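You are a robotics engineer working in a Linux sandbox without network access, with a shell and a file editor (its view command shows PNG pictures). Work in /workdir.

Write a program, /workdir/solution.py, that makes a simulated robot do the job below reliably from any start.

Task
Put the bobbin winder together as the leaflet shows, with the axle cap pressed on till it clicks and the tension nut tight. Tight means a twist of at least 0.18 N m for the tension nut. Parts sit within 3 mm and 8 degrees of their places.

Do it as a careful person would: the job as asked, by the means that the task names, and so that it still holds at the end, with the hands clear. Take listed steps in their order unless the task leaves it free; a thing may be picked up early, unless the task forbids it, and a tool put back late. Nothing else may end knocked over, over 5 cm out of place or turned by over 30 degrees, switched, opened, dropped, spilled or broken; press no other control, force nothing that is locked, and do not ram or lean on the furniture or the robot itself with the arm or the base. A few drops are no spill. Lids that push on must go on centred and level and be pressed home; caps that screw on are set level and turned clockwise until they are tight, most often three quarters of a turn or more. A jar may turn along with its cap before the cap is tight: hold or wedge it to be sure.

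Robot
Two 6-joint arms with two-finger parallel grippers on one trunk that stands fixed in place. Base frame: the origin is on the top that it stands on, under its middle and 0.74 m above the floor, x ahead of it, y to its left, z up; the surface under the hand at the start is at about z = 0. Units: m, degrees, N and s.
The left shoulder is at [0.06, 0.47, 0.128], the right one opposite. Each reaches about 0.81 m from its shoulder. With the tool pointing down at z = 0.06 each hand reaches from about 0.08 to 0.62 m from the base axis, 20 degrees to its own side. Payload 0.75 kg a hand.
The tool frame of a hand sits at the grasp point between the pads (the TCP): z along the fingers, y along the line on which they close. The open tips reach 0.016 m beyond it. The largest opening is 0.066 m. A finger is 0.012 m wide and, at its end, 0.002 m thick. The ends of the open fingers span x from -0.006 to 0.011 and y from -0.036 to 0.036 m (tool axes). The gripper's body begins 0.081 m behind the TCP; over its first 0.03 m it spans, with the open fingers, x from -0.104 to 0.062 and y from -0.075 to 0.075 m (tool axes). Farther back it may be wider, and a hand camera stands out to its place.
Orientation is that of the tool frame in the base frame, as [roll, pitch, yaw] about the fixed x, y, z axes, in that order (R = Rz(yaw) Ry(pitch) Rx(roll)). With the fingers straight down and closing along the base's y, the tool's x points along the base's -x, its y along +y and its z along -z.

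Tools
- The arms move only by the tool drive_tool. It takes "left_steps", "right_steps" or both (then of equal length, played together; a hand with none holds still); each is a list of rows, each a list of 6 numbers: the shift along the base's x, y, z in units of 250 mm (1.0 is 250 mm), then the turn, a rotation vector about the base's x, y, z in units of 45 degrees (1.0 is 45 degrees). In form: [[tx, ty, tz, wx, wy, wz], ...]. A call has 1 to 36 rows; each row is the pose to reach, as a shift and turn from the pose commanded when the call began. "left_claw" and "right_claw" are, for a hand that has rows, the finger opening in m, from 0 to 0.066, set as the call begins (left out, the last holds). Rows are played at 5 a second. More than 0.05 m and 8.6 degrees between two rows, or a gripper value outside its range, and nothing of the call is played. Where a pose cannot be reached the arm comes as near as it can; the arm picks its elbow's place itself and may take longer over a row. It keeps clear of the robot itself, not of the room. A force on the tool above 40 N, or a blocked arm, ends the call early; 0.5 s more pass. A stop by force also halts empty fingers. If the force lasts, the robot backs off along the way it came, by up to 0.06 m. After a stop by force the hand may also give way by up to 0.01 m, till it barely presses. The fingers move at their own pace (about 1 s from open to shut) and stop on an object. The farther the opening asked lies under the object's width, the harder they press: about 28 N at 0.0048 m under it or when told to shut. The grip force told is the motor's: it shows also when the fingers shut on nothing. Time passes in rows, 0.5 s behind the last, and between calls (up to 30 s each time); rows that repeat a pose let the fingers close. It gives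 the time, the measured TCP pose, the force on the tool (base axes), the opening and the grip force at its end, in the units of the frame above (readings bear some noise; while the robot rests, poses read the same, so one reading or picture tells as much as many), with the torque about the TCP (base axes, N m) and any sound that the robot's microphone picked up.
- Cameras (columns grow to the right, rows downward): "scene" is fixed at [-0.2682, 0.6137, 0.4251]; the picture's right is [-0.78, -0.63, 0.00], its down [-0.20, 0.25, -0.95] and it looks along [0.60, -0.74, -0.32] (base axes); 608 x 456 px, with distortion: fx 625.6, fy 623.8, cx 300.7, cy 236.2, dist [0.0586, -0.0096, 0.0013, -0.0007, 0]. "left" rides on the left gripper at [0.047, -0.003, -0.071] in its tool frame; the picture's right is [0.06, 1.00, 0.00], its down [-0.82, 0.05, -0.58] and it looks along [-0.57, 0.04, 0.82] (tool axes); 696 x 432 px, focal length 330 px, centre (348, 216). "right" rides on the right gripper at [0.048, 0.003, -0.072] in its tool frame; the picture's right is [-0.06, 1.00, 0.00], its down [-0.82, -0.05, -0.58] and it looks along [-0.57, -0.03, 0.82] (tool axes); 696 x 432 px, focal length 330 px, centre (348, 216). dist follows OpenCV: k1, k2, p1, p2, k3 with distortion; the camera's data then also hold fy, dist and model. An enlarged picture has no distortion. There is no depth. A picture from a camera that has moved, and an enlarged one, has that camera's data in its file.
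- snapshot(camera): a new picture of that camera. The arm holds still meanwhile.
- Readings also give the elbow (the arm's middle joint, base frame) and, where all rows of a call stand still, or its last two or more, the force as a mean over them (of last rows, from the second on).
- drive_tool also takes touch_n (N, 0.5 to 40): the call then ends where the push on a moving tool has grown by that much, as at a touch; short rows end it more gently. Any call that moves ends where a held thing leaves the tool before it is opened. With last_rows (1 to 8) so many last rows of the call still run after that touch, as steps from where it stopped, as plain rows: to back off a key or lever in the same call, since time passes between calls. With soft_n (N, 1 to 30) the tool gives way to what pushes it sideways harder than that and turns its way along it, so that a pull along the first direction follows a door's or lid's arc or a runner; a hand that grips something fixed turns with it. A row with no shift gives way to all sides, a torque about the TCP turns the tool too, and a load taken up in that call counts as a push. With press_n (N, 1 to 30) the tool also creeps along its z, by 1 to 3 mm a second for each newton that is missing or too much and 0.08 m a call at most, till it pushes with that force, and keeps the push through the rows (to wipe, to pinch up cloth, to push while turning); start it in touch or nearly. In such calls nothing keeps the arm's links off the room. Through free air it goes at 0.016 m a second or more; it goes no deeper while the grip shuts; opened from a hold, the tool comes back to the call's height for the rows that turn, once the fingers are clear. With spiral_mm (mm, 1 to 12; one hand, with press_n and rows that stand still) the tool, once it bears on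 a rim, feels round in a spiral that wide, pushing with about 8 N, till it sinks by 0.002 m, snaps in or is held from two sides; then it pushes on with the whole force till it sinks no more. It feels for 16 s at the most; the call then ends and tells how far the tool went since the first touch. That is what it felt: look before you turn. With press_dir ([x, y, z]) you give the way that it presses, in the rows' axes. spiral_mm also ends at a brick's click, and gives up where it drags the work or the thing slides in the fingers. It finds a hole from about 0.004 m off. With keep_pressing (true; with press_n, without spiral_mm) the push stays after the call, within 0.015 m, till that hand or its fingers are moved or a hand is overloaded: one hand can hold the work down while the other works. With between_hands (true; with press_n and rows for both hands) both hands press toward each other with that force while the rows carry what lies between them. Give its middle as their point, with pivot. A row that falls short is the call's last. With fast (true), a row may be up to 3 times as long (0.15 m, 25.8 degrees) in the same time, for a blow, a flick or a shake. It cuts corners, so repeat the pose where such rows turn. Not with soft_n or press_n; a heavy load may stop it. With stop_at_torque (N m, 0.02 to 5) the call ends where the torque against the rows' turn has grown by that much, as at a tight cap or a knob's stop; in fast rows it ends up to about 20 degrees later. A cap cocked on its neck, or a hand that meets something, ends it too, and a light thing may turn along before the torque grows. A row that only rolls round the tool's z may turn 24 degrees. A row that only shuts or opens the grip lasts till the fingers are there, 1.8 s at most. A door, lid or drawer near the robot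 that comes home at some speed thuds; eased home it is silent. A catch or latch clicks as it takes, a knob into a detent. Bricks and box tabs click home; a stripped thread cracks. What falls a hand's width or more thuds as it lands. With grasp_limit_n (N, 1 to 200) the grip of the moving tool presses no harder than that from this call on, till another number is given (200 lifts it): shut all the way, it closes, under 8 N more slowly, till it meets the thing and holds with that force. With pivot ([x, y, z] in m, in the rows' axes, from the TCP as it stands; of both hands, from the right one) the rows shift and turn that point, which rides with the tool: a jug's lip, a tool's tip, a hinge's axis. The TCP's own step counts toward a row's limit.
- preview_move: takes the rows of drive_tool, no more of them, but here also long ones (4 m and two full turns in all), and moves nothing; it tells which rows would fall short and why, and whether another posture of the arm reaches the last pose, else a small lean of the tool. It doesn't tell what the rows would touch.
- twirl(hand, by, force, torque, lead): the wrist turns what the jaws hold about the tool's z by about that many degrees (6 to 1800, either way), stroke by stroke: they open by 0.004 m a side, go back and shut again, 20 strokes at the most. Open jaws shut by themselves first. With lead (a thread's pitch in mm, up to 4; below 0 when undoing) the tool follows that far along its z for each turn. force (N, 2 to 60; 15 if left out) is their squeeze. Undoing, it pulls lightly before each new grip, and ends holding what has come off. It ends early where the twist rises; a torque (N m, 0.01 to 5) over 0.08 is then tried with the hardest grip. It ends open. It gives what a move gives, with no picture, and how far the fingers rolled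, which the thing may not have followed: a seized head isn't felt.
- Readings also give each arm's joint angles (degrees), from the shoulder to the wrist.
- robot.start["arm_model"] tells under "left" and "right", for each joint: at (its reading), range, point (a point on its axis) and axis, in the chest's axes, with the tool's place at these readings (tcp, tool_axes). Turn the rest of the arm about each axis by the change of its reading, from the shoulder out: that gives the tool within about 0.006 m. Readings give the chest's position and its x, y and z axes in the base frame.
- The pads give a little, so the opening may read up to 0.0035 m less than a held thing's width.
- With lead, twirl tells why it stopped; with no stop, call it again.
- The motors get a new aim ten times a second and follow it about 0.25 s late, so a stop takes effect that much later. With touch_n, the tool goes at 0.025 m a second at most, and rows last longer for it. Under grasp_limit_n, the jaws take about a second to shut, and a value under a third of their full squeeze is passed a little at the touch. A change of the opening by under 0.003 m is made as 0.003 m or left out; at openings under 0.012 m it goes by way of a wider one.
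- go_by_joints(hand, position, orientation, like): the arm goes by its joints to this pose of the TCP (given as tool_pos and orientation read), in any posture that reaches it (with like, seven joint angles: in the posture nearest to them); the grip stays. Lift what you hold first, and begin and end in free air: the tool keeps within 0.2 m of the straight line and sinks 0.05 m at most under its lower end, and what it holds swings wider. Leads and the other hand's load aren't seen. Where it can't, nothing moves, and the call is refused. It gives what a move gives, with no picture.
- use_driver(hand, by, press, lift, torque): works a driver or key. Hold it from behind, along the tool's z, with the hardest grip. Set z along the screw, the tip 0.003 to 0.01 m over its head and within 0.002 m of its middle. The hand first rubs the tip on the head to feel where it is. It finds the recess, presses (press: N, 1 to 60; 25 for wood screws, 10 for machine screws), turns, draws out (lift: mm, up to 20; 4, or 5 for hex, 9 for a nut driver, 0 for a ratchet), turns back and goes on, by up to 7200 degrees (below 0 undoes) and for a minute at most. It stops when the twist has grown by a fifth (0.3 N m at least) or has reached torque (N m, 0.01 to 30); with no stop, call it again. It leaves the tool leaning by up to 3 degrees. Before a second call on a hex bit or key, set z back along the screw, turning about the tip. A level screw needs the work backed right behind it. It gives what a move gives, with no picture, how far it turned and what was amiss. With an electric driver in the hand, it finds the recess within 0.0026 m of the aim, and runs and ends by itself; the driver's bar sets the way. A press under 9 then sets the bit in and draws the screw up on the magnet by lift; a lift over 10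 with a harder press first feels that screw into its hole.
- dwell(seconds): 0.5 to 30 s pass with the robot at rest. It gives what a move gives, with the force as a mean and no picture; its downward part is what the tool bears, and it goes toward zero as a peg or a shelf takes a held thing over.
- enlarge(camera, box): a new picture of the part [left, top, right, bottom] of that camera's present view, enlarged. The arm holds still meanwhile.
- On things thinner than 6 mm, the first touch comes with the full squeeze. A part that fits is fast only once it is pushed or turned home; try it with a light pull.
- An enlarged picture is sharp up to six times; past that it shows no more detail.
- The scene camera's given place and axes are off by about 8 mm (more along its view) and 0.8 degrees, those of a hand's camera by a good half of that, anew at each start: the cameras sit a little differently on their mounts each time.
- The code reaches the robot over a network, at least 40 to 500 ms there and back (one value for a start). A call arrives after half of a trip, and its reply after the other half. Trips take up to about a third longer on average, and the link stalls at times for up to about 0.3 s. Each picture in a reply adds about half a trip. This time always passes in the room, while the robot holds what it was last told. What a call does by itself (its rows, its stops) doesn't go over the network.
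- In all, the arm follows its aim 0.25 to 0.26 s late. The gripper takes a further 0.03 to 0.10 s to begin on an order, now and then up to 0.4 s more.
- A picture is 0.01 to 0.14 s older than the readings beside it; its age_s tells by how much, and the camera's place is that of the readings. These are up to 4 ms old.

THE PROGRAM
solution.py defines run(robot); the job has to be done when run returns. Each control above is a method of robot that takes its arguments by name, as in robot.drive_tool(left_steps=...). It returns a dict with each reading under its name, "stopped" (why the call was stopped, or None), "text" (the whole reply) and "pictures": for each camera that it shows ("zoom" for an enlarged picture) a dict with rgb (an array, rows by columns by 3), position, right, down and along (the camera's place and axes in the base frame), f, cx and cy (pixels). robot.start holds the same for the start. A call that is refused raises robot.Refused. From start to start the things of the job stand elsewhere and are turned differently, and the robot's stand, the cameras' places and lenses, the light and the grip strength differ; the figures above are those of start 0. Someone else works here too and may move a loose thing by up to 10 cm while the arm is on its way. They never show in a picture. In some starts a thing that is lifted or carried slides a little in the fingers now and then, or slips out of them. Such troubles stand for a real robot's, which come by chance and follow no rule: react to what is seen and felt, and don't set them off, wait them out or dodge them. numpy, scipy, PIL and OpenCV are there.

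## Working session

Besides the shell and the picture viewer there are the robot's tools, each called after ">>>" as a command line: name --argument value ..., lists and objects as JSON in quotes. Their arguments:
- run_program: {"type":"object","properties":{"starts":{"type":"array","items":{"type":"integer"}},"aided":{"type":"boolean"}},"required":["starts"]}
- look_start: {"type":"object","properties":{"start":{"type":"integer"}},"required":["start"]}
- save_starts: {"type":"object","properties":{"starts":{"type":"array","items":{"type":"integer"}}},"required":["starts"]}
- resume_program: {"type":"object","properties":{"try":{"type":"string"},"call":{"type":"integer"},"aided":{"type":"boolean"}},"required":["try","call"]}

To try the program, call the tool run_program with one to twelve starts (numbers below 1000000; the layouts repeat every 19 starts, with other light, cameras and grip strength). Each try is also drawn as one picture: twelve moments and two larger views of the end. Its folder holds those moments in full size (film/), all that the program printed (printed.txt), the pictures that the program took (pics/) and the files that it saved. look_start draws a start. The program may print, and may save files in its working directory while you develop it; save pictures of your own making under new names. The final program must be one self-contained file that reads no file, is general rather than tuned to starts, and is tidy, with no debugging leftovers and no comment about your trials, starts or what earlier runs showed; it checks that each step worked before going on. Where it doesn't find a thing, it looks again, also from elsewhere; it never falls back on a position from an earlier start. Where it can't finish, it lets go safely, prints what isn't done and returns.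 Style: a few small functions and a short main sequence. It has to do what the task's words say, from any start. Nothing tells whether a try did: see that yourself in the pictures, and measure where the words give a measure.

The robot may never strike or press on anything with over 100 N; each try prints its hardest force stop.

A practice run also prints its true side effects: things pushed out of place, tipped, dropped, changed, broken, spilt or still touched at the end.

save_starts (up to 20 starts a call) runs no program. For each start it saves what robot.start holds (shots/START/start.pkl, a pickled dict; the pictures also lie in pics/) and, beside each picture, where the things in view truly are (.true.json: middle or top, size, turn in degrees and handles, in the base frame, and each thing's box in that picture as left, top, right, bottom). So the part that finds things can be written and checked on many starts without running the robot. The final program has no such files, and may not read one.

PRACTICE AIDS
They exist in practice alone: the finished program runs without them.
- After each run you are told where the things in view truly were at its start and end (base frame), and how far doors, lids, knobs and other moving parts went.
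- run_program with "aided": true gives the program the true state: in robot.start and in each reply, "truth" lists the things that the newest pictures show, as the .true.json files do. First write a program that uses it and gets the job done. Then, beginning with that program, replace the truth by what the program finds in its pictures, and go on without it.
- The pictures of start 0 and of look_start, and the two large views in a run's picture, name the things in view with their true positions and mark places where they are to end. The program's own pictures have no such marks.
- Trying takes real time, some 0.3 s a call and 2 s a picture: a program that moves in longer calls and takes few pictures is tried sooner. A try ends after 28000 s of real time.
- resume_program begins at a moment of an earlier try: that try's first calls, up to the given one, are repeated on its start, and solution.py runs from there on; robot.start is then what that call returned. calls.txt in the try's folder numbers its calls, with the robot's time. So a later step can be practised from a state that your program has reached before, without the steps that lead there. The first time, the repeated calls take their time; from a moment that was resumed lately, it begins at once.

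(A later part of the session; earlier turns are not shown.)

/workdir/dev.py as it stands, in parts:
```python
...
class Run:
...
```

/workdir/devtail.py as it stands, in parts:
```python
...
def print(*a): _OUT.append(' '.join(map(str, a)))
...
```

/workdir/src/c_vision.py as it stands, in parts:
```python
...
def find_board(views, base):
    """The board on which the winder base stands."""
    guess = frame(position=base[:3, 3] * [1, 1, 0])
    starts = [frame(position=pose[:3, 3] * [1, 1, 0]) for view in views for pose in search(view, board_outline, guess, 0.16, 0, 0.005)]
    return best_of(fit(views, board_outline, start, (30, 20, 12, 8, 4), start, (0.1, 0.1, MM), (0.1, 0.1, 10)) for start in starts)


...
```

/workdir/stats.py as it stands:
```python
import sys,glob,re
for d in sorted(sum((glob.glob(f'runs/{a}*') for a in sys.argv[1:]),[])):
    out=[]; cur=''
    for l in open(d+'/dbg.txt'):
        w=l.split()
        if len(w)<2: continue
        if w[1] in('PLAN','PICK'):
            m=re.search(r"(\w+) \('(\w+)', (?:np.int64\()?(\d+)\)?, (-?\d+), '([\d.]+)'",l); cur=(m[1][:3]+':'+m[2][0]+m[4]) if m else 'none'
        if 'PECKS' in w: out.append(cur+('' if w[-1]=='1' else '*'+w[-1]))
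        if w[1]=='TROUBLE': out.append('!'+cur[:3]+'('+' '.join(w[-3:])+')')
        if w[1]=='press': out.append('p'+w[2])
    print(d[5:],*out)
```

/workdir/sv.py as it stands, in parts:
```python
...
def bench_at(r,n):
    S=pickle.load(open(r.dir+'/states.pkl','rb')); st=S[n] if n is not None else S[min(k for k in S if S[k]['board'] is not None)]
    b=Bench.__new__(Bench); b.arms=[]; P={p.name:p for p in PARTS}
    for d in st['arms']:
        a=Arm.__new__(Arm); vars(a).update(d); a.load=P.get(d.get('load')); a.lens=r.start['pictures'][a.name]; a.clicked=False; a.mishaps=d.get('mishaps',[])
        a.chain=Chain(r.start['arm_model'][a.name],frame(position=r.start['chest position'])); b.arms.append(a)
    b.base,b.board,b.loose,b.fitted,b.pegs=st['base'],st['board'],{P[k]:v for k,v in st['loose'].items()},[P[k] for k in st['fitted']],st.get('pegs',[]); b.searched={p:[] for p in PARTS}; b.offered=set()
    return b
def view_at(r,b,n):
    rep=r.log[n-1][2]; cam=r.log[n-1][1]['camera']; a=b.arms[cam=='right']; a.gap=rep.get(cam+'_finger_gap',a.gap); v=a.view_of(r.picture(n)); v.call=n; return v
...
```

>>> run_program --starts '[123,125,126,129,130,131,135,132,133,138,141,143]'

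```text
start 123: the program ran to its end; ended at 909 s after 508 calls; force stops 0; side effects: none; picture: runs/040_start123/film.png
truly, at the start (base frame, m): winder base middle [0.256, 0.064, 0.042], turned 18.0 degrees; crank wheel middle [0.339, -0.189, 0.027], turned -70.0 degrees; tyred spindle middle [0.088, -0.017, 0.027], turned 143.0 degrees; brass bobbin middle [0.168, -0.151, 0.02], turned -89.0 degrees; tension disc middle [0.234, 0.27, 0.016], turned -89.0 degrees; tension disc middle [0.234, 0.2, 0.016], turned -89.0 degrees; spool felt middle [0.309, 0.271, 0.017], turned -89.0 degrees; thread spool middle [0.309, -0.091, 0.034], turned -68.0 degrees; axle cap middle [0.098, -0.147, 0.014], turned -129.0 degrees; tension nut middle [0.163, 0.292, 0.014], turned 15.0 degrees; blue toddler t-shirt middle [0.289, -0.456, 0.032], its own corners (two of the hem, then the upper outer ends) [[0.368, -0.452, 0.001], [0.296, -0.46, 0.001], [0.24, -0.358, 0.001], [0.344, -0.533, 0.001]], the middle of its top edge [0.205, -0.433, 0.005], 20% lying open; bobbin winder leaflet middle [0.535, 0.115, 0.133], turned -90.0 degrees; bobbin winder board middle [0.236, 0.02, 0.009], turned -89.0 degrees
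truly, at the end (base frame, m): winder base middle [0.256, 0.064, 0.042], turned 17.0 degrees; crank wheel middle [0.306, 0.079, 0.051], turned 17.0 degrees; tyred spindle middle [0.251, 0.063, 0.051], turned 114.0 degrees; brass bobbin middle [0.251, 0.062, 0.062], turned 140.0 degrees; tension disc middle [0.207, 0.016, 0.05], turned -34.0 degrees; tension disc middle [0.207, 0.016, 0.046], turned -33.0 degrees; spool felt middle [0.172, 0.071, 0.029], turned -87.0 degrees; thread spool middle [0.172, 0.072, 0.059], turned -138.0 degrees; axle cap middle [0.306, 0.08, 0.069], turned 111.0 degrees; tension nut middle [0.206, 0.015, 0.059], turned 63.0 degrees; blue toddler t-shirt middle [0.289, -0.456, 0.032], its own corners (two of the hem, then the upper outer ends) [[0.368, -0.452, 0.001], [0.296, -0.46, 0.001], [0.24, -0.358, 0.001], [0.344, -0.533, 0.001]], the middle of its top edge [0.205, -0.433, 0.005], 20% lying open; bobbin winder leaflet middle [0.535, 0.115, 0.133], turned -90.0 degrees; bobbin winder board middle [0.237, 0.019, 0.009], turned -89.0 degrees
The bobbin winder is put together.

start 125: the program ran to its end; ended at 1023 s after 578 calls; force stops 0; side effects: none; picture: runs/040_start125/film.png
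truly, at the start (base frame, m): winder base middle [0.242, 0.028, 0.042], turned -90.0 degrees; crank wheel middle [0.342, -0.187, 0.027], turned -56.0 degrees; tyred spindle middle [0.089, -0.215, 0.027], turned 106.0 degrees; brass bobbin middle [0.172, -0.142, 0.02], turned -90.0 degrees; tension disc middle [0.242, 0.278, 0.016], turned -90.0 degrees; tension disc middle [0.242, 0.208, 0.016], turned -90.0 degrees; spool felt middle [0.317, 0.278, 0.017], turned -90.0 degrees; thread spool middle [0.356, 0.106, 0.034], turned -110.0 degrees; axle cap middle [0.104, -0.328, 0.008], turned 105.0 degrees; tension nut middle [0.266, 0.352, 0.008], turned 102.0 degrees; bobbin winder leaflet middle [0.526, 0.05, 0.133], turned -91.0 degrees; bobbin winder board middle [0.242, 0.028, 0.009], turned -90.0 degrees; blue toddler t-shirt middle [0.289, -0.456, 0.032], its own corners (two of the hem, then the upper outer ends) [[0.368, -0.452, 0.001], [0.296, -0.46, 0.001], [0.24, -0.358, 0.001], [0.344, -0.533, 0.001]], the middle of its top edge [0.205, -0.433, 0.005], 20% lying open
truly, at the end (base frame, m): winder base middle [0.243, 0.028, 0.042], turned -90.0 degrees; crank wheel middle [0.242, -0.024, 0.051], turned -91.0 degrees; tyred spindle middle [0.243, 0.034, 0.051], turned 105.0 degrees; brass bobbin middle [0.243, 0.034, 0.062], turned -81.0 degrees; tension disc middle [0.211, 0.09, 0.05], turned -104.0 degrees; tension disc middle [0.211, 0.09, 0.046], turned -127.0 degrees; spool felt middle [0.275, 0.106, 0.029], turned -143.0 degrees; thread spool middle [0.275, 0.106, 0.059], turned -102.0 degrees; axle cap middle [0.242, -0.024, 0.069], turned -49.0 degrees; tension nut middle [0.211, 0.091, 0.059], turned 67.0 degrees; blue toddler t-shirt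 middle [0.289, -0.456, 0.032], its own corners (two of the hem, then the upper outer ends) [[0.368, -0.452, 0.001], [0.296, -0.46, 0.001], [0.24, -0.358, 0.001], [0.344, -0.533, 0.001]], the middle of its top edge [0.205, -0.433, 0.005], 20% lying open; bobbin winder leaflet middle [0.526, 0.05, 0.133], turned -91.0 degrees; bobbin winder board middle [0.242, 0.028, 0.009], turned -90.0 degrees
the thread spool is not where it was; trying again
The bobbin winder is put together.

start 126: the program ran to its end; ended at 865 s after 515 calls; force stops 0; side effects: none; picture: runs/040_start126/film.png
truly, at the start (base frame, m): winder base middle [0.311, 0.035, 0.042], turned 164.0 degrees; crank wheel middle [0.431, -0.25, 0.027], turned 161.0 degrees; tyred spindle middle [0.227, -0.25, 0.027], turned 162.0 degrees; brass bobbin middle [0.272, -0.192, 0.02], turned -90.0 degrees; tension disc middle [0.342, 0.228, 0.016], turned -90.0 degrees; tension disc middle [0.342, 0.158, 0.016], turned -90.0 degrees; spool felt middle [0.417, 0.228, 0.017], turned -90.0 degrees; thread spool middle [0.48, 0.106, 0.034], turned -169.0 degrees; axle cap middle [0.102, -0.049, 0.008], turned -178.0 degrees; tension nut middle [0.288, 0.27, 0.014], turned 64.0 degrees; bobbin winder board middle [0.342, -0.022, 0.009], turned -90.0 degrees; bobbin winder leaflet middle [0.622, -0.022, 0.133], turned -90.0 degrees
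truly, at the end (base frame, m): winder base middle [0.311, 0.036, 0.042], turned 165.0 degrees; crank wheel middle [0.261, 0.049, 0.051], turned 162.0 degrees; tyred spindle middle [0.316, 0.034, 0.051], turned 43.0 degrees; brass bobbin middle [0.317, 0.035, 0.062], turned 53.0 degrees; tension disc middle [0.378, 0.052, 0.046], turned 168.0 degrees; tension disc middle [0.38, 0.051, 0.05], turned 169.0 degrees; spool felt middle [0.378, -0.015, 0.029], turned 32.0 degrees; thread spool middle [0.378, -0.015, 0.059], turned 126.0 degrees; axle cap middle [0.261, 0.049, 0.069], turned 150.0 degrees; tension nut middle [0.379, 0.051, 0.059], turned -64.0 degrees; blue toddler t-shirt middle [0.389, -0.506, 0.032], its own corners (two of the hem, then the upper outer ends) [[0.468, -0.501, 0.001], [0.396, -0.51, 0.001], [0.34, -0.408, 0.001], [0.444, -0.583, 0.001]], the middle of its top edge [0.305, -0.483, 0.005], 20% lying open; bobbin winder board middle [0.342, -0.022, 0.009], turned -90.0 degrees
The bobbin winder is put together.

start 129: the program ran to its end; ended at 930 s after 551 calls; force stops 0; side effects: none; picture: runs/040_start129/film.png
truly, at the start (base frame, m): winder base middle [0.258, 0.064, 0.042], turned 168.0 degrees; crank wheel middle [0.32, -0.171, 0.027], turned 11.0 degrees; tyred spindle middle [0.141, -0.088, 0.027], turned 145.0 degrees; brass bobbin middle [0.219, -0.148, 0.02], turned -89.0 degrees; tension disc middle [0.281, 0.273, 0.016], turned -89.0 degrees; tension disc middle [0.283, 0.203, 0.016], turned -89.0 degrees; spool felt middle [0.356, 0.275, 0.017], turned -89.0 degrees; thread spool middle [0.413, 0.049, 0.034], turned -24.0 degrees; axle cap middle [0.195, -0.255, 0.014], turned 159.0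 degrees; tension nut middle [0.445, 0.299, 0.014], turned 172.0 degrees; bobbin winder board middle [0.286, 0.024, 0.009], turned -89.0 degrees; bobbin winder leaflet middle [0.581, -0.037, 0.133], turned -89.0 degrees; blue toddler t-shirt middle [0.339, -0.456, 0.032], its own corners (two of the hem, then the upper outer ends) [[0.418, -0.452, 0.001], [0.346, -0.46, 0.001], [0.29, -0.358, 0.001], [0.394, -0.533, 0.001]], the middle of its top edge [0.255, -0.433, 0.005], 20% lying open
truly, at the end (base frame, m): winder base middle [0.258, 0.065, 0.042], turned 169.0 degrees; crank wheel middle [0.207, 0.074, 0.051], turned 174.0 degrees; tyred spindle middle [0.264, 0.063, 0.051], turned 59.0 degrees; brass bobbin middle [0.264, 0.064, 0.062], turned 50.0 degrees; tension disc middle [0.324, 0.084, 0.05], turned -60.0 degrees; tension disc middle [0.325, 0.084, 0.046], turned -39.0 degrees; spool felt middle [0.328, 0.017, 0.029], turned -168.0 degrees; thread spool middle [0.328, 0.018, 0.059], turned -25.0 degrees; axle cap middle [0.207, 0.075, 0.07], turned 47.0 degrees; tension nut middle [0.325, 0.084, 0.059], turned 111.0 degrees; blue toddler t-shirt middle [0.339, -0.456, 0.032], its own corners (two of the hem, then the upper outer ends) [[0.418, -0.452, 0.001], [0.346, -0.46, 0.001], [0.29, -0.358, 0.001], [0.394, -0.533, 0.001]], the middle of its top edge [0.255, -0.433, 0.005], 20% lying open; bobbin winder board middle [0.286, 0.023, 0.009], turned -89.0 degrees
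the crank wheel is not in the fingers as it was; trying again
the right arm was stopped: stopped in row 5 (right hand): the held thing left the tool; the commanded pose is now the measured one; trying again
The bobbin winder is put together.

start 130: the program ran to its end; ended at 834 s after 542 calls; force stops 0; side effects: none; picture: runs/040_start130/film.png
truly, at the start (base frame, m): winder base middle [0.284, -0.018, 0.042], turned 4.0 degrees; crank wheel middle [0.295, -0.21, 0.027], turned -177.0 degrees; tyred spindle middle [0.127, 0.024, 0.027], turned -47.0 degrees; brass bobbin middle [0.172, -0.192, 0.02], turned -90.0 degrees; tension disc middle [0.242, 0.228, 0.016], turned -90.0 degrees; tension disc middle [0.242, 0.158, 0.016], turned -90.0 degrees; spool felt middle [0.317, 0.228, 0.017], turned -90.0 degrees; thread spool middle [0.173, 0.155, 0.034], turned 108.0 degrees; axle cap middle [0.126, -0.287, 0.014], turned -155.0 degrees; tension nut middle [0.385, 0.307, 0.008], turned -35.0 degrees; bobbin winder leaflet middle [0.522, -0.022, 0.133], turned -90.0 degrees; bobbin winder board middle [0.242, -0.022, 0.009], turned -90.0 degrees
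truly, at the end (base frame, m): winder base middle [0.284, -0.019, 0.042], turned 5.0 degrees; crank wheel middle [0.336, -0.014, 0.051], turned 6.0 degrees; tyred spindle middle [0.278, -0.019, 0.051], turned 18.0 degrees; brass bobbin middle [0.277, -0.02, 0.062], turned -79.0 degrees; tension disc middle [0.224, -0.055, 0.05], turned -54.0 degrees; tension disc middle [0.224, -0.055, 0.046], turned -47.0 degrees; spool felt middle [0.204, 0.006, 0.029], turned -84.0 degrees; thread spool middle [0.203, 0.007, 0.059], turned 140.0 degrees; axle cap middle [0.335, -0.015, 0.069], turned 0.0 degrees; tension nut middle [0.224, -0.056, 0.059], turned 143.0 degrees; blue toddler t-shirt middle [0.289, -0.506, 0.032], its own corners (two of the hem, then the upper outer ends) [[0.368, -0.502, 0.001], [0.296, -0.51, 0.001], [0.24, -0.408, 0.001], [0.344, -0.583, 0.001]], the middle of its top edge [0.205, -0.483, 0.005], 20% lying open; bobbin winder board middle [0.242, -0.022, 0.009], turned -90.0 degrees; bobbin winder leaflet middle [0.522, -0.022, 0.133], turned -90.0 degrees
the crank wheel is not where it was; trying again
The bobbin winder is put together.

start 131: the program ran to its end; ended at 800 s after 506 calls; force stops 0; side effects: none; picture: runs/040_start131/film.png
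truly, at the start (base frame, m): winder base middle [0.292, -0.072, 0.042], turned -90.0 degrees; crank wheel middle [0.363, -0.245, 0.027], turned 94.0 degrees; tyred spindle middle [0.195, -0.085, 0.027], turned -158.0 degrees; brass bobbin middle [0.222, -0.242, 0.02], turned -90.0 degrees; tension disc middle [0.292, 0.178, 0.016], turned -90.0 degrees; tension disc middle [0.292, 0.108, 0.016], turned -90.0 degrees; spool felt middle [0.367, 0.178, 0.017], turned -90.0 degrees; thread spool middle [0.419, -0.048, 0.034], turned 59.0 degrees; axle cap middle [0.196, -0.042, 0.014], turned -9.0 degrees; tension nut middle [0.269, 0.225, 0.014], turned -98.0 degrees; bobbin winder board middle [0.292, -0.072, 0.009], turned -90.0 degrees; bobbin winder leaflet middle [0.579, -0.096, 0.133], turned -89.0 degrees
truly, at the end (base frame, m): winder base middle [0.293, -0.072, 0.042], turned -91.0 degrees; crank wheel middle [0.292, -0.124, 0.051], turned -90.0 degrees; tyred spindle middle [0.293, -0.066, 0.051], turned -174.0 degrees; brass bobbin middle [0.293, -0.066, 0.062], turned -81.0 degrees; tension disc middle [0.261, -0.01, 0.046], turned -134.0 degrees; tension disc middle [0.262, -0.009, 0.05], turned -96.0 degrees; spool felt middle [0.326, 0.006, 0.029], turned -180.0 degrees; thread spool middle [0.325, 0.005, 0.059], turned -15.0 degrees; axle cap middle [0.292, -0.124, 0.069], turned 95.0 degrees; tension nut middle [0.261, -0.01, 0.059], turned -117.0 degrees; blue toddler t-shirt middle [0.339, -0.556, 0.032], its own corners (two of the hem, then the upper outer ends) [[0.418, -0.551, 0.001], [0.346, -0.56, 0.001], [0.29, -0.458, 0.001], [0.394, -0.633, 0.001]], the middle of its top edge [0.255, -0.533, 0.005], 20% lying open; bobbin winder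 board middle [0.292, -0.073, 0.009], turned -90.0 degrees; bobbin winder leaflet middle [0.579, -0.096, 0.133], turned -89.0 degrees
The bobbin winder is put together.

start 135: the program ran to its end; ended at 1083 s after 645 calls; force stops 0; side effects: none; picture: runs/040_start135/film.png
truly, at the start (base frame, m): winder base middle [0.283, -0.104, 0.042], turned -179.0 degrees; crank wheel middle [0.287, -0.232, 0.027], turned -90.0 degrees; tyred spindle middle [0.136, -0.029, 0.027], turned 124.0 degrees; brass bobbin middle [0.172, -0.192, 0.02], turned -90.0 degrees; tension disc middle [0.242, 0.228, 0.016], turned -90.0 degrees; tension disc middle [0.242, 0.158, 0.016], turned -90.0 degrees; spool felt middle [0.317, 0.228, 0.017], turned -90.0 degrees; thread spool middle [0.329, 0.084, 0.034], turned 60.0 degrees; axle cap middle [0.108, -0.347, 0.008], turned 93.0 degrees; tension nut middle [0.112, 0.108, 0.014], turned -122.0 degrees; bobbin winder board middle [0.242, -0.022, 0.009], turned -90.0 degrees; bobbin winder leaflet middle [0.523, 0.038, 0.133], turned -91.0 degrees; blue toddler t-shirt middle [0.289, -0.506, 0.032], its own corners (two of the hem, then the upper outer ends) [[0.368, -0.502, 0.001], [0.296, -0.51, 0.001], [0.24, -0.408, 0.001], [0.344, -0.583, 0.001]], the middle of its top edge [0.205, -0.483, 0.005], 20% lying open
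truly, at the end (base frame, m): winder base middle [0.283, -0.104, 0.042], turned -179.0 degrees; crank wheel middle [0.231, -0.104, 0.051], turned -180.0 degrees; tyred spindle middle [0.289, -0.104, 0.051], turned 67.0 degrees; brass bobbin middle [0.289, -0.104, 0.062], turned -89.0 degrees; tension disc middle [0.345, -0.072, 0.05], turned 141.0 degrees; tension disc middle [0.344, -0.071, 0.046], turned 139.0 degrees; spool felt middle [0.362, -0.135, 0.029], turned -28.0 degrees; thread spool middle [0.361, -0.135, 0.059], turned 40.0 degrees; axle cap middle [0.231, -0.105, 0.069], turned 65.0 degrees; tension nut middle [0.345, -0.071, 0.059], turned 9.0 degrees; blue toddler t-shirt middle [0.289, -0.506, 0.032], its own corners (two of the hem, then the upper outer ends) [[0.368, -0.502, 0.001], [0.296, -0.51, 0.001], [0.24, -0.408, 0.001], [0.344, -0.583, 0.001]], the middle of its top edge [0.205, -0.483, 0.005], 20% lying open; bobbin winder board middle [0.242, -0.022, 0.009], turned -90.0 degrees; bobbin winder leaflet middle [0.523, 0.038, 0.133], turned -91.0 degrees
the right arm was stopped: stopped in row 5 (right hand): the held thing left the tool; the commanded pose is now the measured one; trying again
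the spool felt lies badly in the fingers; trying again
The bobbin winder is put together.

start 132: the program ran to its end; ended at 891 s after 539 calls; force stops 0; side effects: none; picture: runs/040_start132/film.png
truly, at the start (base frame, m): winder base middle [0.292, 0.028, 0.042], turned -90.0 degrees; crank wheel middle [0.364, -0.164, 0.027], turned 74.0 degrees; tyred spindle middle [0.236, -0.212, 0.027], turned 105.0 degrees; brass bobbin middle [0.222, -0.142, 0.02], turned -90.0 degrees; tension disc middle [0.292, 0.278, 0.016], turned -90.0 degrees; tension disc middle [0.292, 0.208, 0.016], turned -90.0 degrees; spool felt middle [0.367, 0.278, 0.017], turned -90.0 degrees; thread spool middle [0.417, 0.156, 0.034], turned 148.0 degrees; axle cap middle [0.109, -0.104, 0.008], turned 63.0 degrees; tension nut middle [0.14, 0.142, 0.014], turned 7.0 degrees; bobbin winder board middle [0.292, 0.028, 0.009], turned -90.0 degrees; bobbin winder leaflet middle [0.576, 0.034, 0.133], turned -89.0 degrees; blue toddler t-shirt middle [0.339, -0.456, 0.032], its own corners (two of the hem, then the upper outer ends) [[0.418, -0.452, 0.001], [0.346, -0.46, 0.001], [0.29, -0.358, 0.001], [0.394, -0.533, 0.001]], the middle of its top edge [0.255, -0.433, 0.005], 20% lying open
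truly, at the end (base frame, m): winder base middle [0.292, 0.028, 0.042], turned -90.0 degrees; crank wheel middle [0.292, -0.024, 0.051], turned -91.0 degrees; tyred spindle middle [0.293, 0.034, 0.051], turned -123.0 degrees; brass bobbin middle [0.293, 0.033, 0.062], turned 170.0 degrees; tension disc middle [0.26, 0.09, 0.046], turned -133.0 degrees; tension disc middle [0.262, 0.09, 0.05], turned -104.0 degrees; spool felt middle [0.325, 0.106, 0.029], turned 164.0 degrees; thread spool middle [0.325, 0.106, 0.059], turned 100.0 degrees; axle cap middle [0.292, -0.024, 0.069], turned -165.0 degrees; tension nut middle [0.261, 0.09, 0.059], turned -9.0 degrees; blue toddler t-shirt middle [0.339, -0.456, 0.032], its own corners (two of the hem, then the upper outer ends) [[0.418, -0.452, 0.001], [0.346, -0.46, 0.001], [0.29, -0.358, 0.001], [0.394, -0.533, 0.001]], the middle of its top edge [0.255, -0.433, 0.005], 20% lying open; bobbin winder board middle [0.292, 0.028, 0.009], turned -90.0 degrees
the axle cap is not where it was; trying again
The bobbin winder is put together.

start 133: the program ran to its end; ended at 851 s after 556 calls; force stops 0; side effects: none; picture: runs/040_start133/film.png
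truly, at the start (base frame, m): winder base middle [0.233, -0.012, 0.042], turned 132.0 degrees; crank wheel middle [0.364, -0.224, 0.027], turned -129.0 degrees; tyred spindle middle [0.268, -0.295, 0.027], turned 55.0 degrees; brass bobbin middle [0.219, -0.2, 0.02], turned -89.0 degrees; tension disc middle [0.28, 0.221, 0.016], turned -89.0 degrees; tension disc middle [0.281, 0.151, 0.016], turned -89.0 degrees; spool felt middle [0.355, 0.223, 0.017], turned -89.0 degrees; thread spool middle [0.401, 0.021, 0.034], turned -130.0 degrees; axle cap middle [0.128, -0.238, 0.014], turned 19.0 degrees; tension nut middle [0.388, 0.303, 0.008], turned 83.0 degrees; bobbin winder board middle [0.285, -0.029, 0.009], turned -89.0 degrees; bobbin winder leaflet middle [0.578, -0.042, 0.133], turned -88.0 degrees; blue toddler t-shirt middle [0.339, -0.506, 0.032], its own corners (two of the hem, then the upper outer ends) [[0.418, -0.502, 0.001], [0.346, -0.51, 0.001], [0.29, -0.408, 0.001], [0.394, -0.583, 0.001]], the middle of its top edge [0.255, -0.483, 0.005], 20% lying open
truly, at the end (base frame, m): winder base middle [0.233, -0.012, 0.042], turned 132.0 degrees; crank wheel middle [0.198, 0.027, 0.051], turned 129.0 degrees; tyred spindle middle [0.237, -0.016, 0.051], turned 52.0 degrees; brass bobbin middle [0.237, -0.016, 0.062], turned -119.0 degrees; tension disc middle [0.298, -0.036, 0.05], turned 136.0 degrees; tension disc middle [0.299, -0.037, 0.046], turned -65.0 degrees; spool felt middle [0.262, -0.091, 0.029], turned 30.0 degrees; thread spool middle [0.261, -0.091, 0.059], turned -173.0 degrees; axle cap middle [0.198, 0.027, 0.07], turned -55.0 degrees; tension nut middle [0.298, -0.037, 0.059], turned -58.0 degrees; blue toddler t-shirt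 middle [0.339, -0.506, 0.032], its own corners (two of the hem, then the upper outer ends) [[0.418, -0.502, 0.001], [0.346, -0.51, 0.001], [0.29, -0.408, 0.001], [0.394, -0.583, 0.001]], the middle of its top edge [0.255, -0.483, 0.005], 20% lying open; bobbin winder board middle [0.285, -0.028, 0.009], turned -89.0 degrees
The bobbin winder is put together.

start 138: the program ran to its end; ended at 817 s after 497 calls; force stops 0; side effects: none; picture: runs/040_start138/film.png
truly, at the start (base frame, m): winder base middle [0.297, -0.107, 0.042], turned 177.0 degrees; crank wheel middle [0.361, -0.259, 0.027], turned 8.0 degrees; tyred spindle middle [0.141, -0.158, 0.027], turned 177.0 degrees; brass bobbin middle [0.222, -0.242, 0.02], turned -90.0 degrees; tension disc middle [0.292, 0.178, 0.016], turned -90.0 degrees; tension disc middle [0.292, 0.108, 0.016], turned -90.0 degrees; spool felt middle [0.367, 0.178, 0.017], turned -90.0 degrees; thread spool middle [0.394, 0.01, 0.034], turned 177.0 degrees; axle cap middle [0.09, -0.223, 0.008], turned -30.0 degrees; tension nut middle [0.227, 0.263, 0.008], turned -161.0 degrees; bobbin winder board middle [0.292, -0.072, 0.009], turned -90.0 degrees; bobbin winder leaflet middle [0.578, -0.079, 0.133], turned -90.0 degrees
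truly, at the end (base frame, m): winder base middle [0.297, -0.107, 0.042], turned 177.0 degrees; crank wheel middle [0.245, -0.104, 0.051], turned 177.0 degrees; tyred spindle middle [0.303, -0.108, 0.051], turned -111.0 degrees; brass bobbin middle [0.303, -0.108, 0.062], turned -90.0 degrees; tension disc middle [0.36, -0.078, 0.046], turned 113.0 degrees; tension disc middle [0.36, -0.079, 0.05], turned 132.0 degrees; spool felt middle [0.374, -0.143, 0.029], turned -94.0 degrees; thread spool middle [0.373, -0.144, 0.059], turned -161.0 degrees; axle cap middle [0.245, -0.104, 0.069], turned -2.0 degrees; tension nut middle [0.361, -0.079, 0.059], turned 27.0 degrees; bobbin winder board middle [0.292, -0.073, 0.009], turned -90.0 degrees; bobbin winder leaflet middle [0.578, -0.079, 0.133], turned -90.0 degrees
The bobbin winder is put together.

start 141: the program ran to its end; ended at 938 s after 571 calls; force stops 0; side effects: none; picture: runs/040_start141/film.png
truly, at the start (base frame, m): winder base middle [0.213, 0.019, 0.042], turned 180.0 degrees; crank wheel middle [0.341, -0.159, 0.027], turned -89.0 degrees; tyred spindle middle [0.089, -0.266, 0.027], turned 151.0 degrees; brass bobbin middle [0.172, -0.143, 0.02], turned -88.0 degrees; tension disc middle [0.227, 0.279, 0.016], turned -88.0 degrees; tension disc middle [0.23, 0.209, 0.016], turned -88.0 degrees; spool felt middle [0.302, 0.282, 0.017], turned -88.0 degrees; thread spool middle [0.184, 0.157, 0.034], turned -75.0 degrees; axle cap middle [0.086, -0.201, 0.014], turned -171.0 degrees; tension nut middle [0.399, 0.274, 0.011], turned -22.0 degrees; bobbin winder leaflet middle [0.522, 0.028, 0.133], turned -90.0 degrees; bobbin winder board middle [0.236, 0.029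, 0.009], turned -88.0 degrees; blue toddler t-shirt middle [0.289, -0.456, 0.032], its own corners (two of the hem, then the upper outer ends) [[0.368, -0.452, 0.001], [0.296, -0.46, 0.001], [0.24, -0.358, 0.001], [0.344, -0.533, 0.001]], the middle of its top edge [0.205, -0.433, 0.005], 20% lying open
truly, at the end (base frame, m): winder base middle [0.214, 0.019, 0.042], turned -180.0 degrees; crank wheel middle [0.161, 0.019, 0.051], turned 177.0 degrees; tyred spindle middle [0.219, 0.019, 0.051], turned 62.0 degrees; brass bobbin middle [0.219, 0.019, 0.062], turned -82.0 degrees; tension disc middle [0.275, 0.051, 0.05], turned -130.0 degrees; tension disc middle [0.276, 0.051, 0.046], turned -109.0 degrees; spool felt middle [0.291, -0.012, 0.029], turned -116.0 degrees; thread spool middle [0.292, -0.013, 0.059], turned -75.0 degrees; axle cap middle [0.162, 0.019, 0.069], turned -172.0 degrees; tension nut middle [0.275, 0.051, 0.059], turned 72.0 degrees; blue toddler t-shirt middle [0.289, -0.456, 0.032], its own corners (two of the hem, then the upper outer ends) [[0.368, -0.452, 0.001], [0.296, -0.46, 0.001], [0.24, -0.358, 0.001], [0.344, -0.533, 0.001]], the middle of its top edge [0.205, -0.433, 0.005], 20% lying open; bobbin winder board middle [0.236, 0.029, 0.009], turned -88.0 degrees; bobbin winder leaflet middle [0.522, 0.028, 0.133], turned -90.0 degrees
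The bobbin winder is put together.

start 143: the program ran to its end; ended at 1055 s after 630 calls; force stops 0; side effects: none; picture: runs/040_start143/film.png
truly, at the start (base frame, m): winder base middle [0.205, 0.015, 0.042], turned -24.0 degrees; crank wheel middle [0.33, -0.166, 0.027], turned -90.0 degrees; tyred spindle middle [0.158, -0.306, 0.027], turned 177.0 degrees; brass bobbin middle [0.172, -0.192, 0.02], turned -90.0 degrees; tension disc middle [0.242, 0.228, 0.016], turned -90.0 degrees; tension disc middle [0.242, 0.158, 0.016], turned -90.0 degrees; spool felt middle [0.317, 0.228, 0.017], turned -90.0 degrees; thread spool middle [0.383, 0.031, 0.034], turned 10.0 degrees; axle cap middle [0.082, -0.215, 0.014], turned -168.0 degrees; tension nut middle [0.183, 0.316, 0.008], turned 147.0 degrees; bobbin winder board middle [0.242, -0.022, 0.009], turned -90.0 degrees; bobbin winder leaflet middle [0.53, -0.003, 0.133], turned -88.0 degrees; blue toddler t-shirt middle [0.289, -0.506, 0.032], its own corners (two of the hem, then the upper outer ends) [[0.368, -0.502, 0.001], [0.296, -0.51, 0.001], [0.24, -0.408, 0.001], [0.344, -0.583, 0.001]], the middle of its top edge [0.205, -0.483, 0.005], 20% lying open
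truly, at the end (base frame, m): winder base middle [0.205, 0.015, 0.042], turned -27.0 degrees; crank wheel middle [0.251, -0.009, 0.051], turned -28.0 degrees; tyred spindle middle [0.199, 0.017, 0.051], turned 166.0 degrees; brass bobbin middle [0.199, 0.017, 0.062], turned -140.0 degrees; tension disc middle [0.134, 0.014, 0.05], turned 18.0 degrees; tension disc middle [0.135, 0.014, 0.046], turned 125.0 degrees; spool felt middle [0.149, 0.079, 0.029], turned -25.0 degrees; thread spool middle [0.15, 0.078, 0.059], turned 150.0 degrees; axle cap middle [0.251, -0.009, 0.069], turned -41.0 degrees; tension nut middle [0.135, 0.014, 0.059], turned -126.0 degrees; blue toddler t-shirt middle [0.289, -0.506, 0.032], its own corners (two of the hem, then the upper outer ends) [[0.368, -0.502, 0.001], [0.296, -0.51, 0.001], [0.24, -0.408, 0.001], [0.344, -0.583, 0.001]], the middle of its top edge [0.205, -0.483, 0.005], 20% lying open; bobbin winder board middle [0.243, -0.027, 0.009], turned -90.0 degrees
The bobbin winder is put together.
```

```bash
cd /workdir; python3 stats.py 040 | cut -c5-200; sed -n '/PLAN crank/,/PLAN axle/p' runs/040*129*/dbg.txt | grep -vE "spots|measure crank|base moved" | cut -c1-130 | head -30;  sed -n '/PLAN spool felt/,/PLAN thread/p' runs/040*135*/dbg.txt | grep -vE "spots|measure|base moved" | cut -c1-130 | head -24
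```

```text
start123 spi:r34 whe:r12 cap:r24 p6 dis:l0 dis:l0 nut:l12*3 bob:r12 fel:l12 spo:r12
start125 spi:r12 whe:r0 cap:r34*2 p6 dis:l0 dis:l0 nut:l12 bob:r0 fel:l0*5 !spo(where it was) spo:l0
start126 spi:r12 whe:r0 cap:r24*5 p6 dis:l0 dis:l0 nut:l0 bob:r12 fel:l12 spo:l12
start129 spi:r12 !whe(as it was) !whe(the measured one) whe:r12*2 cap:r12 dis:l0 dis:l0 nut:l24 bob:r12 fel:l0 spo:l0
start130 spi:l12 !whe(where it was) whe:r0 cap:r12 p6 dis:l0*2 dis:l0 nut:l24 bob:r0*3 fel:l0 spo:l0
start131 spi:r0 whe:r0 cap:r12 p6 dis:l0 dis:l0 nut:l0 bob:r0 fel:l0 spo:r0
start132 spi:r0*2 whe:r0 !cap(where it was) cap:r24*2 p6 dis:l0 dis:l0 nut:l12 bob:r0 fel:l0 spo:l0
start133 spi:r0 whe:r12 cap:r12*2 p6 dis:l0 dis:l0*2 nut:l12*2 bob:r0 fel:l12*2 spo:r12
start135 !spi(the measured one) spi:r24 whe:r0*2 cap:r24 p6 dis:l12 dis:l12*5 nut:l24 bob:r0 !fel(in the fingers) fel:r0 spo:r24
start138 spi:r12 whe:r0 cap:r12 p6 dis:l24*2 dis:l24 nut:l24 bob:r0 fel:r-44*2 spo:r12
start141 spi:r12*2 whe:r12 cap:r24*3 p6 p10 dis:l0 dis:l0 nut:r12 bob:r0*2 fel:l0 spo:l0
start143 spi:r12 whe:r0 cap:r12*2 p6 p10 dis:l-24 dis:l24 nut:l24 bob:r12 fel:l12 spo:l12
  [92] PLAN crank wheel ('right', np.int64(150), 12, '0.5')
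  [99] at grasp -0.0 -0.6 -0.7
the crank wheel is not in the fingers as it was; trying again
  [103] TROUBLE the crank wheel is not in the fingers as it was
  [106] SET DOWN crank wheel 288.2 -98.0 7.4 tilt 0.2 lean 12.0
  [116] identify 288 -98 new eel/0/0.86 sure eel/0/473
  [116] FOUND crank wheel 288.9 -95.6 21.3 tilt 0.0
  [116] PLAN crank wheel ('right', np.int64(150), 12, '0.5')
  [122] at grasp -0.0 -0.7 0.0
  [125] in hand -1.3 -0.1 29.1 axis 11.5 0.0 gap 24.6
the right arm was stopped: stopped in row 5 (right hand): the held thing left the tool; the commanded pose is now the measured one
  [126] TROUBLE the right arm was stopped: stopped in row 5 (right hand): the held thing left the tool; the commanded pose is now 
  [148] look over -0.5 0.8 -0.7 -0.15 -0.28 -0.36 0.66 990
  [151] identify 288 -98 new eel/0/0.86 sure eel/0/477
  [151] FOUND crank wheel 291.1 -96.5 21.3 tilt 0.0
  [151] PLAN crank wheel ('right', np.int64(150), 12, '0.5')
  [157] at grasp -0.7 -0.3 -0.1
  [160] in hand -0.9 -0.1 29.5 axis 11.6 0.1 gap 24.6
  [165] in hand -1.0 -0.1 29.5 axis 11.6 0.1 gap 24.6
  [167] in hand -1.0 -0.1 29.5 axis 11.5 0.0 gap 24.6
  [169] over pin 0.0 -0.2 -0.0
  [170] lowered 0.2 0.4 5.9
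  [172] in hand -1.0 -0.1 29.5 axis 11.5 0.0 gap 24.6
  [178] over pin -0.8 0.6 1.5
  [179] lowered 0.4 -0.1 2.4
  [180] seated short 3.4 PECKS 2
  [185] HANDLE 2.0
  [185] PLAN axle cap ('right', np.int64(60), 12, '0.4')
  [559] PLAN spool felt ('left', np.int64(345), -34, '5.0')
  [567] at grasp 0.4 0.7 -1.1
  [570] in hand 2.8 0.0 10.6 axis -33.4 -0.7 gap 37.6
the spool felt lies badly in the fingers; trying again
  [570] TROUBLE the spool felt lies badly in the fingers
  [572] in hand 2.9 0.0 10.5 axis -33.4 -0.7 gap 37.6
  [572] SET DOWN spool felt 267.3 8.3 14.0 tilt 0.9 lean 34.0
  [581] identify 267 8 new elt/1/0.86 sure elt/1/214
  [581] FOUND spool felt 266.7 12.0 7.8 tilt 0.0
  [581] PLAN spool felt ('right', np.int64(60), 0, '0.0')
  [587] at grasp 0.8 -0.0 -0.6
  [590] in hand 2.2 -0.1 16.2 axis 0.0 -0.6 gap 37.3
  [594] in hand 2.3 -0.0 16.0 axis -0.2 -0.9 gap 37.3
  [596] in hand 2.3 -0.0 16.0 axis -0.4 -0.9 gap 37.3
  [602] over pin -0.4 0.3 0.3
  [603] lowered -0.2 -0.1 1.4
  [604] seated short 1.2 PECKS 1
  [612] PLAN thread spool ('right', np.int64(270), 24, '1.7')
```

```bash
cd /workdir && cp -r src src_bak6 && python3 -m pyflakes --version; python3 -m pycodestyle --version; cat > t21.py <<'EOF'
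from sv import *
out=[]
for d in sorted(glob.glob('runs/039_*')+glob.glob('runs/040_*')):
    r=Run(d); b=bench_at(r,None); b.loose={}
    ns=[i+1 for i,c in enumerate(r.log[:36]) if c[0]=='snapshot'][:14]; ns=ns[:4]+ns[7:11]
    f=find_board([view_at(r,b,n) for n in ns],b.base); out.append(f'{f.share:.2f}/{f.least_share:.2f}/{f.count}')
print(*out)
EOF
python3 t21.py; grep -h "look over" runs/03[89]*/dbg.txt runs/040*/dbg.txt | awk '{print $(NF-1)"/"$NF}' | paste -sd' '; grep -h calib runs/039*/dbg.txt runs/040*/dbg.txt | sed 's/.*calib \([0-9]*\) .*rms \(.*\) base.*/\1:\2/' | paste -sd'|'
```

```text
0.95/0.88/460 0.89/0.80/457 0.78/0.63/464 0.86/0.80/469 0.81/0.73/479 0.90/0.76/435 0.89/0.82/513 0.87/0.81/421 0.93/0.89/543 0.82/0.78/486 0.87/0.81/452 0.81/0.66/360 0.89/0.83/512 0.91/0.82/512 0.71/0.61/303 0.84/0.78/432 0.93/0.85/545 0.85/0.61/394 0.89/0.81/444 0.80/0.72/415 0.97/0.91/566 0.90/0.77/464 0.84/0.79/498 0.79/0.75/475
0.84/388 0.90/322 0.89/1138 0.87/839 1.00/280 0.90/628 0.86/1245 0.91/837 0.97/602 0.66/990 0.83/1116 0.75/690 0.88/1087
11:0.74 1.9|14:0.78 2.3|10:0.84 2.6|12:1.04 2.9|10:0.62 1.8|12:1.11 3.7|12:0.64 2.0|11:0.72 2.8|13:0.75 2.2|11:1.01 3.1|12:0.97 3.1|10:0.68 1.9|12:0.87 2.9|12:0.79 2.0|12:1.04 3.1|12:1.07 2.7|12:0.68 1.7|11:0.82 2.0|11:0.68 1.7|12:0.85 2.8|11:0.75 3.3|12:1.04 3.3|12:0.72 2.0|11:1.02 3.0
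python3.13: No module named pyflakes
python3.13: No module named pycodestyle
```

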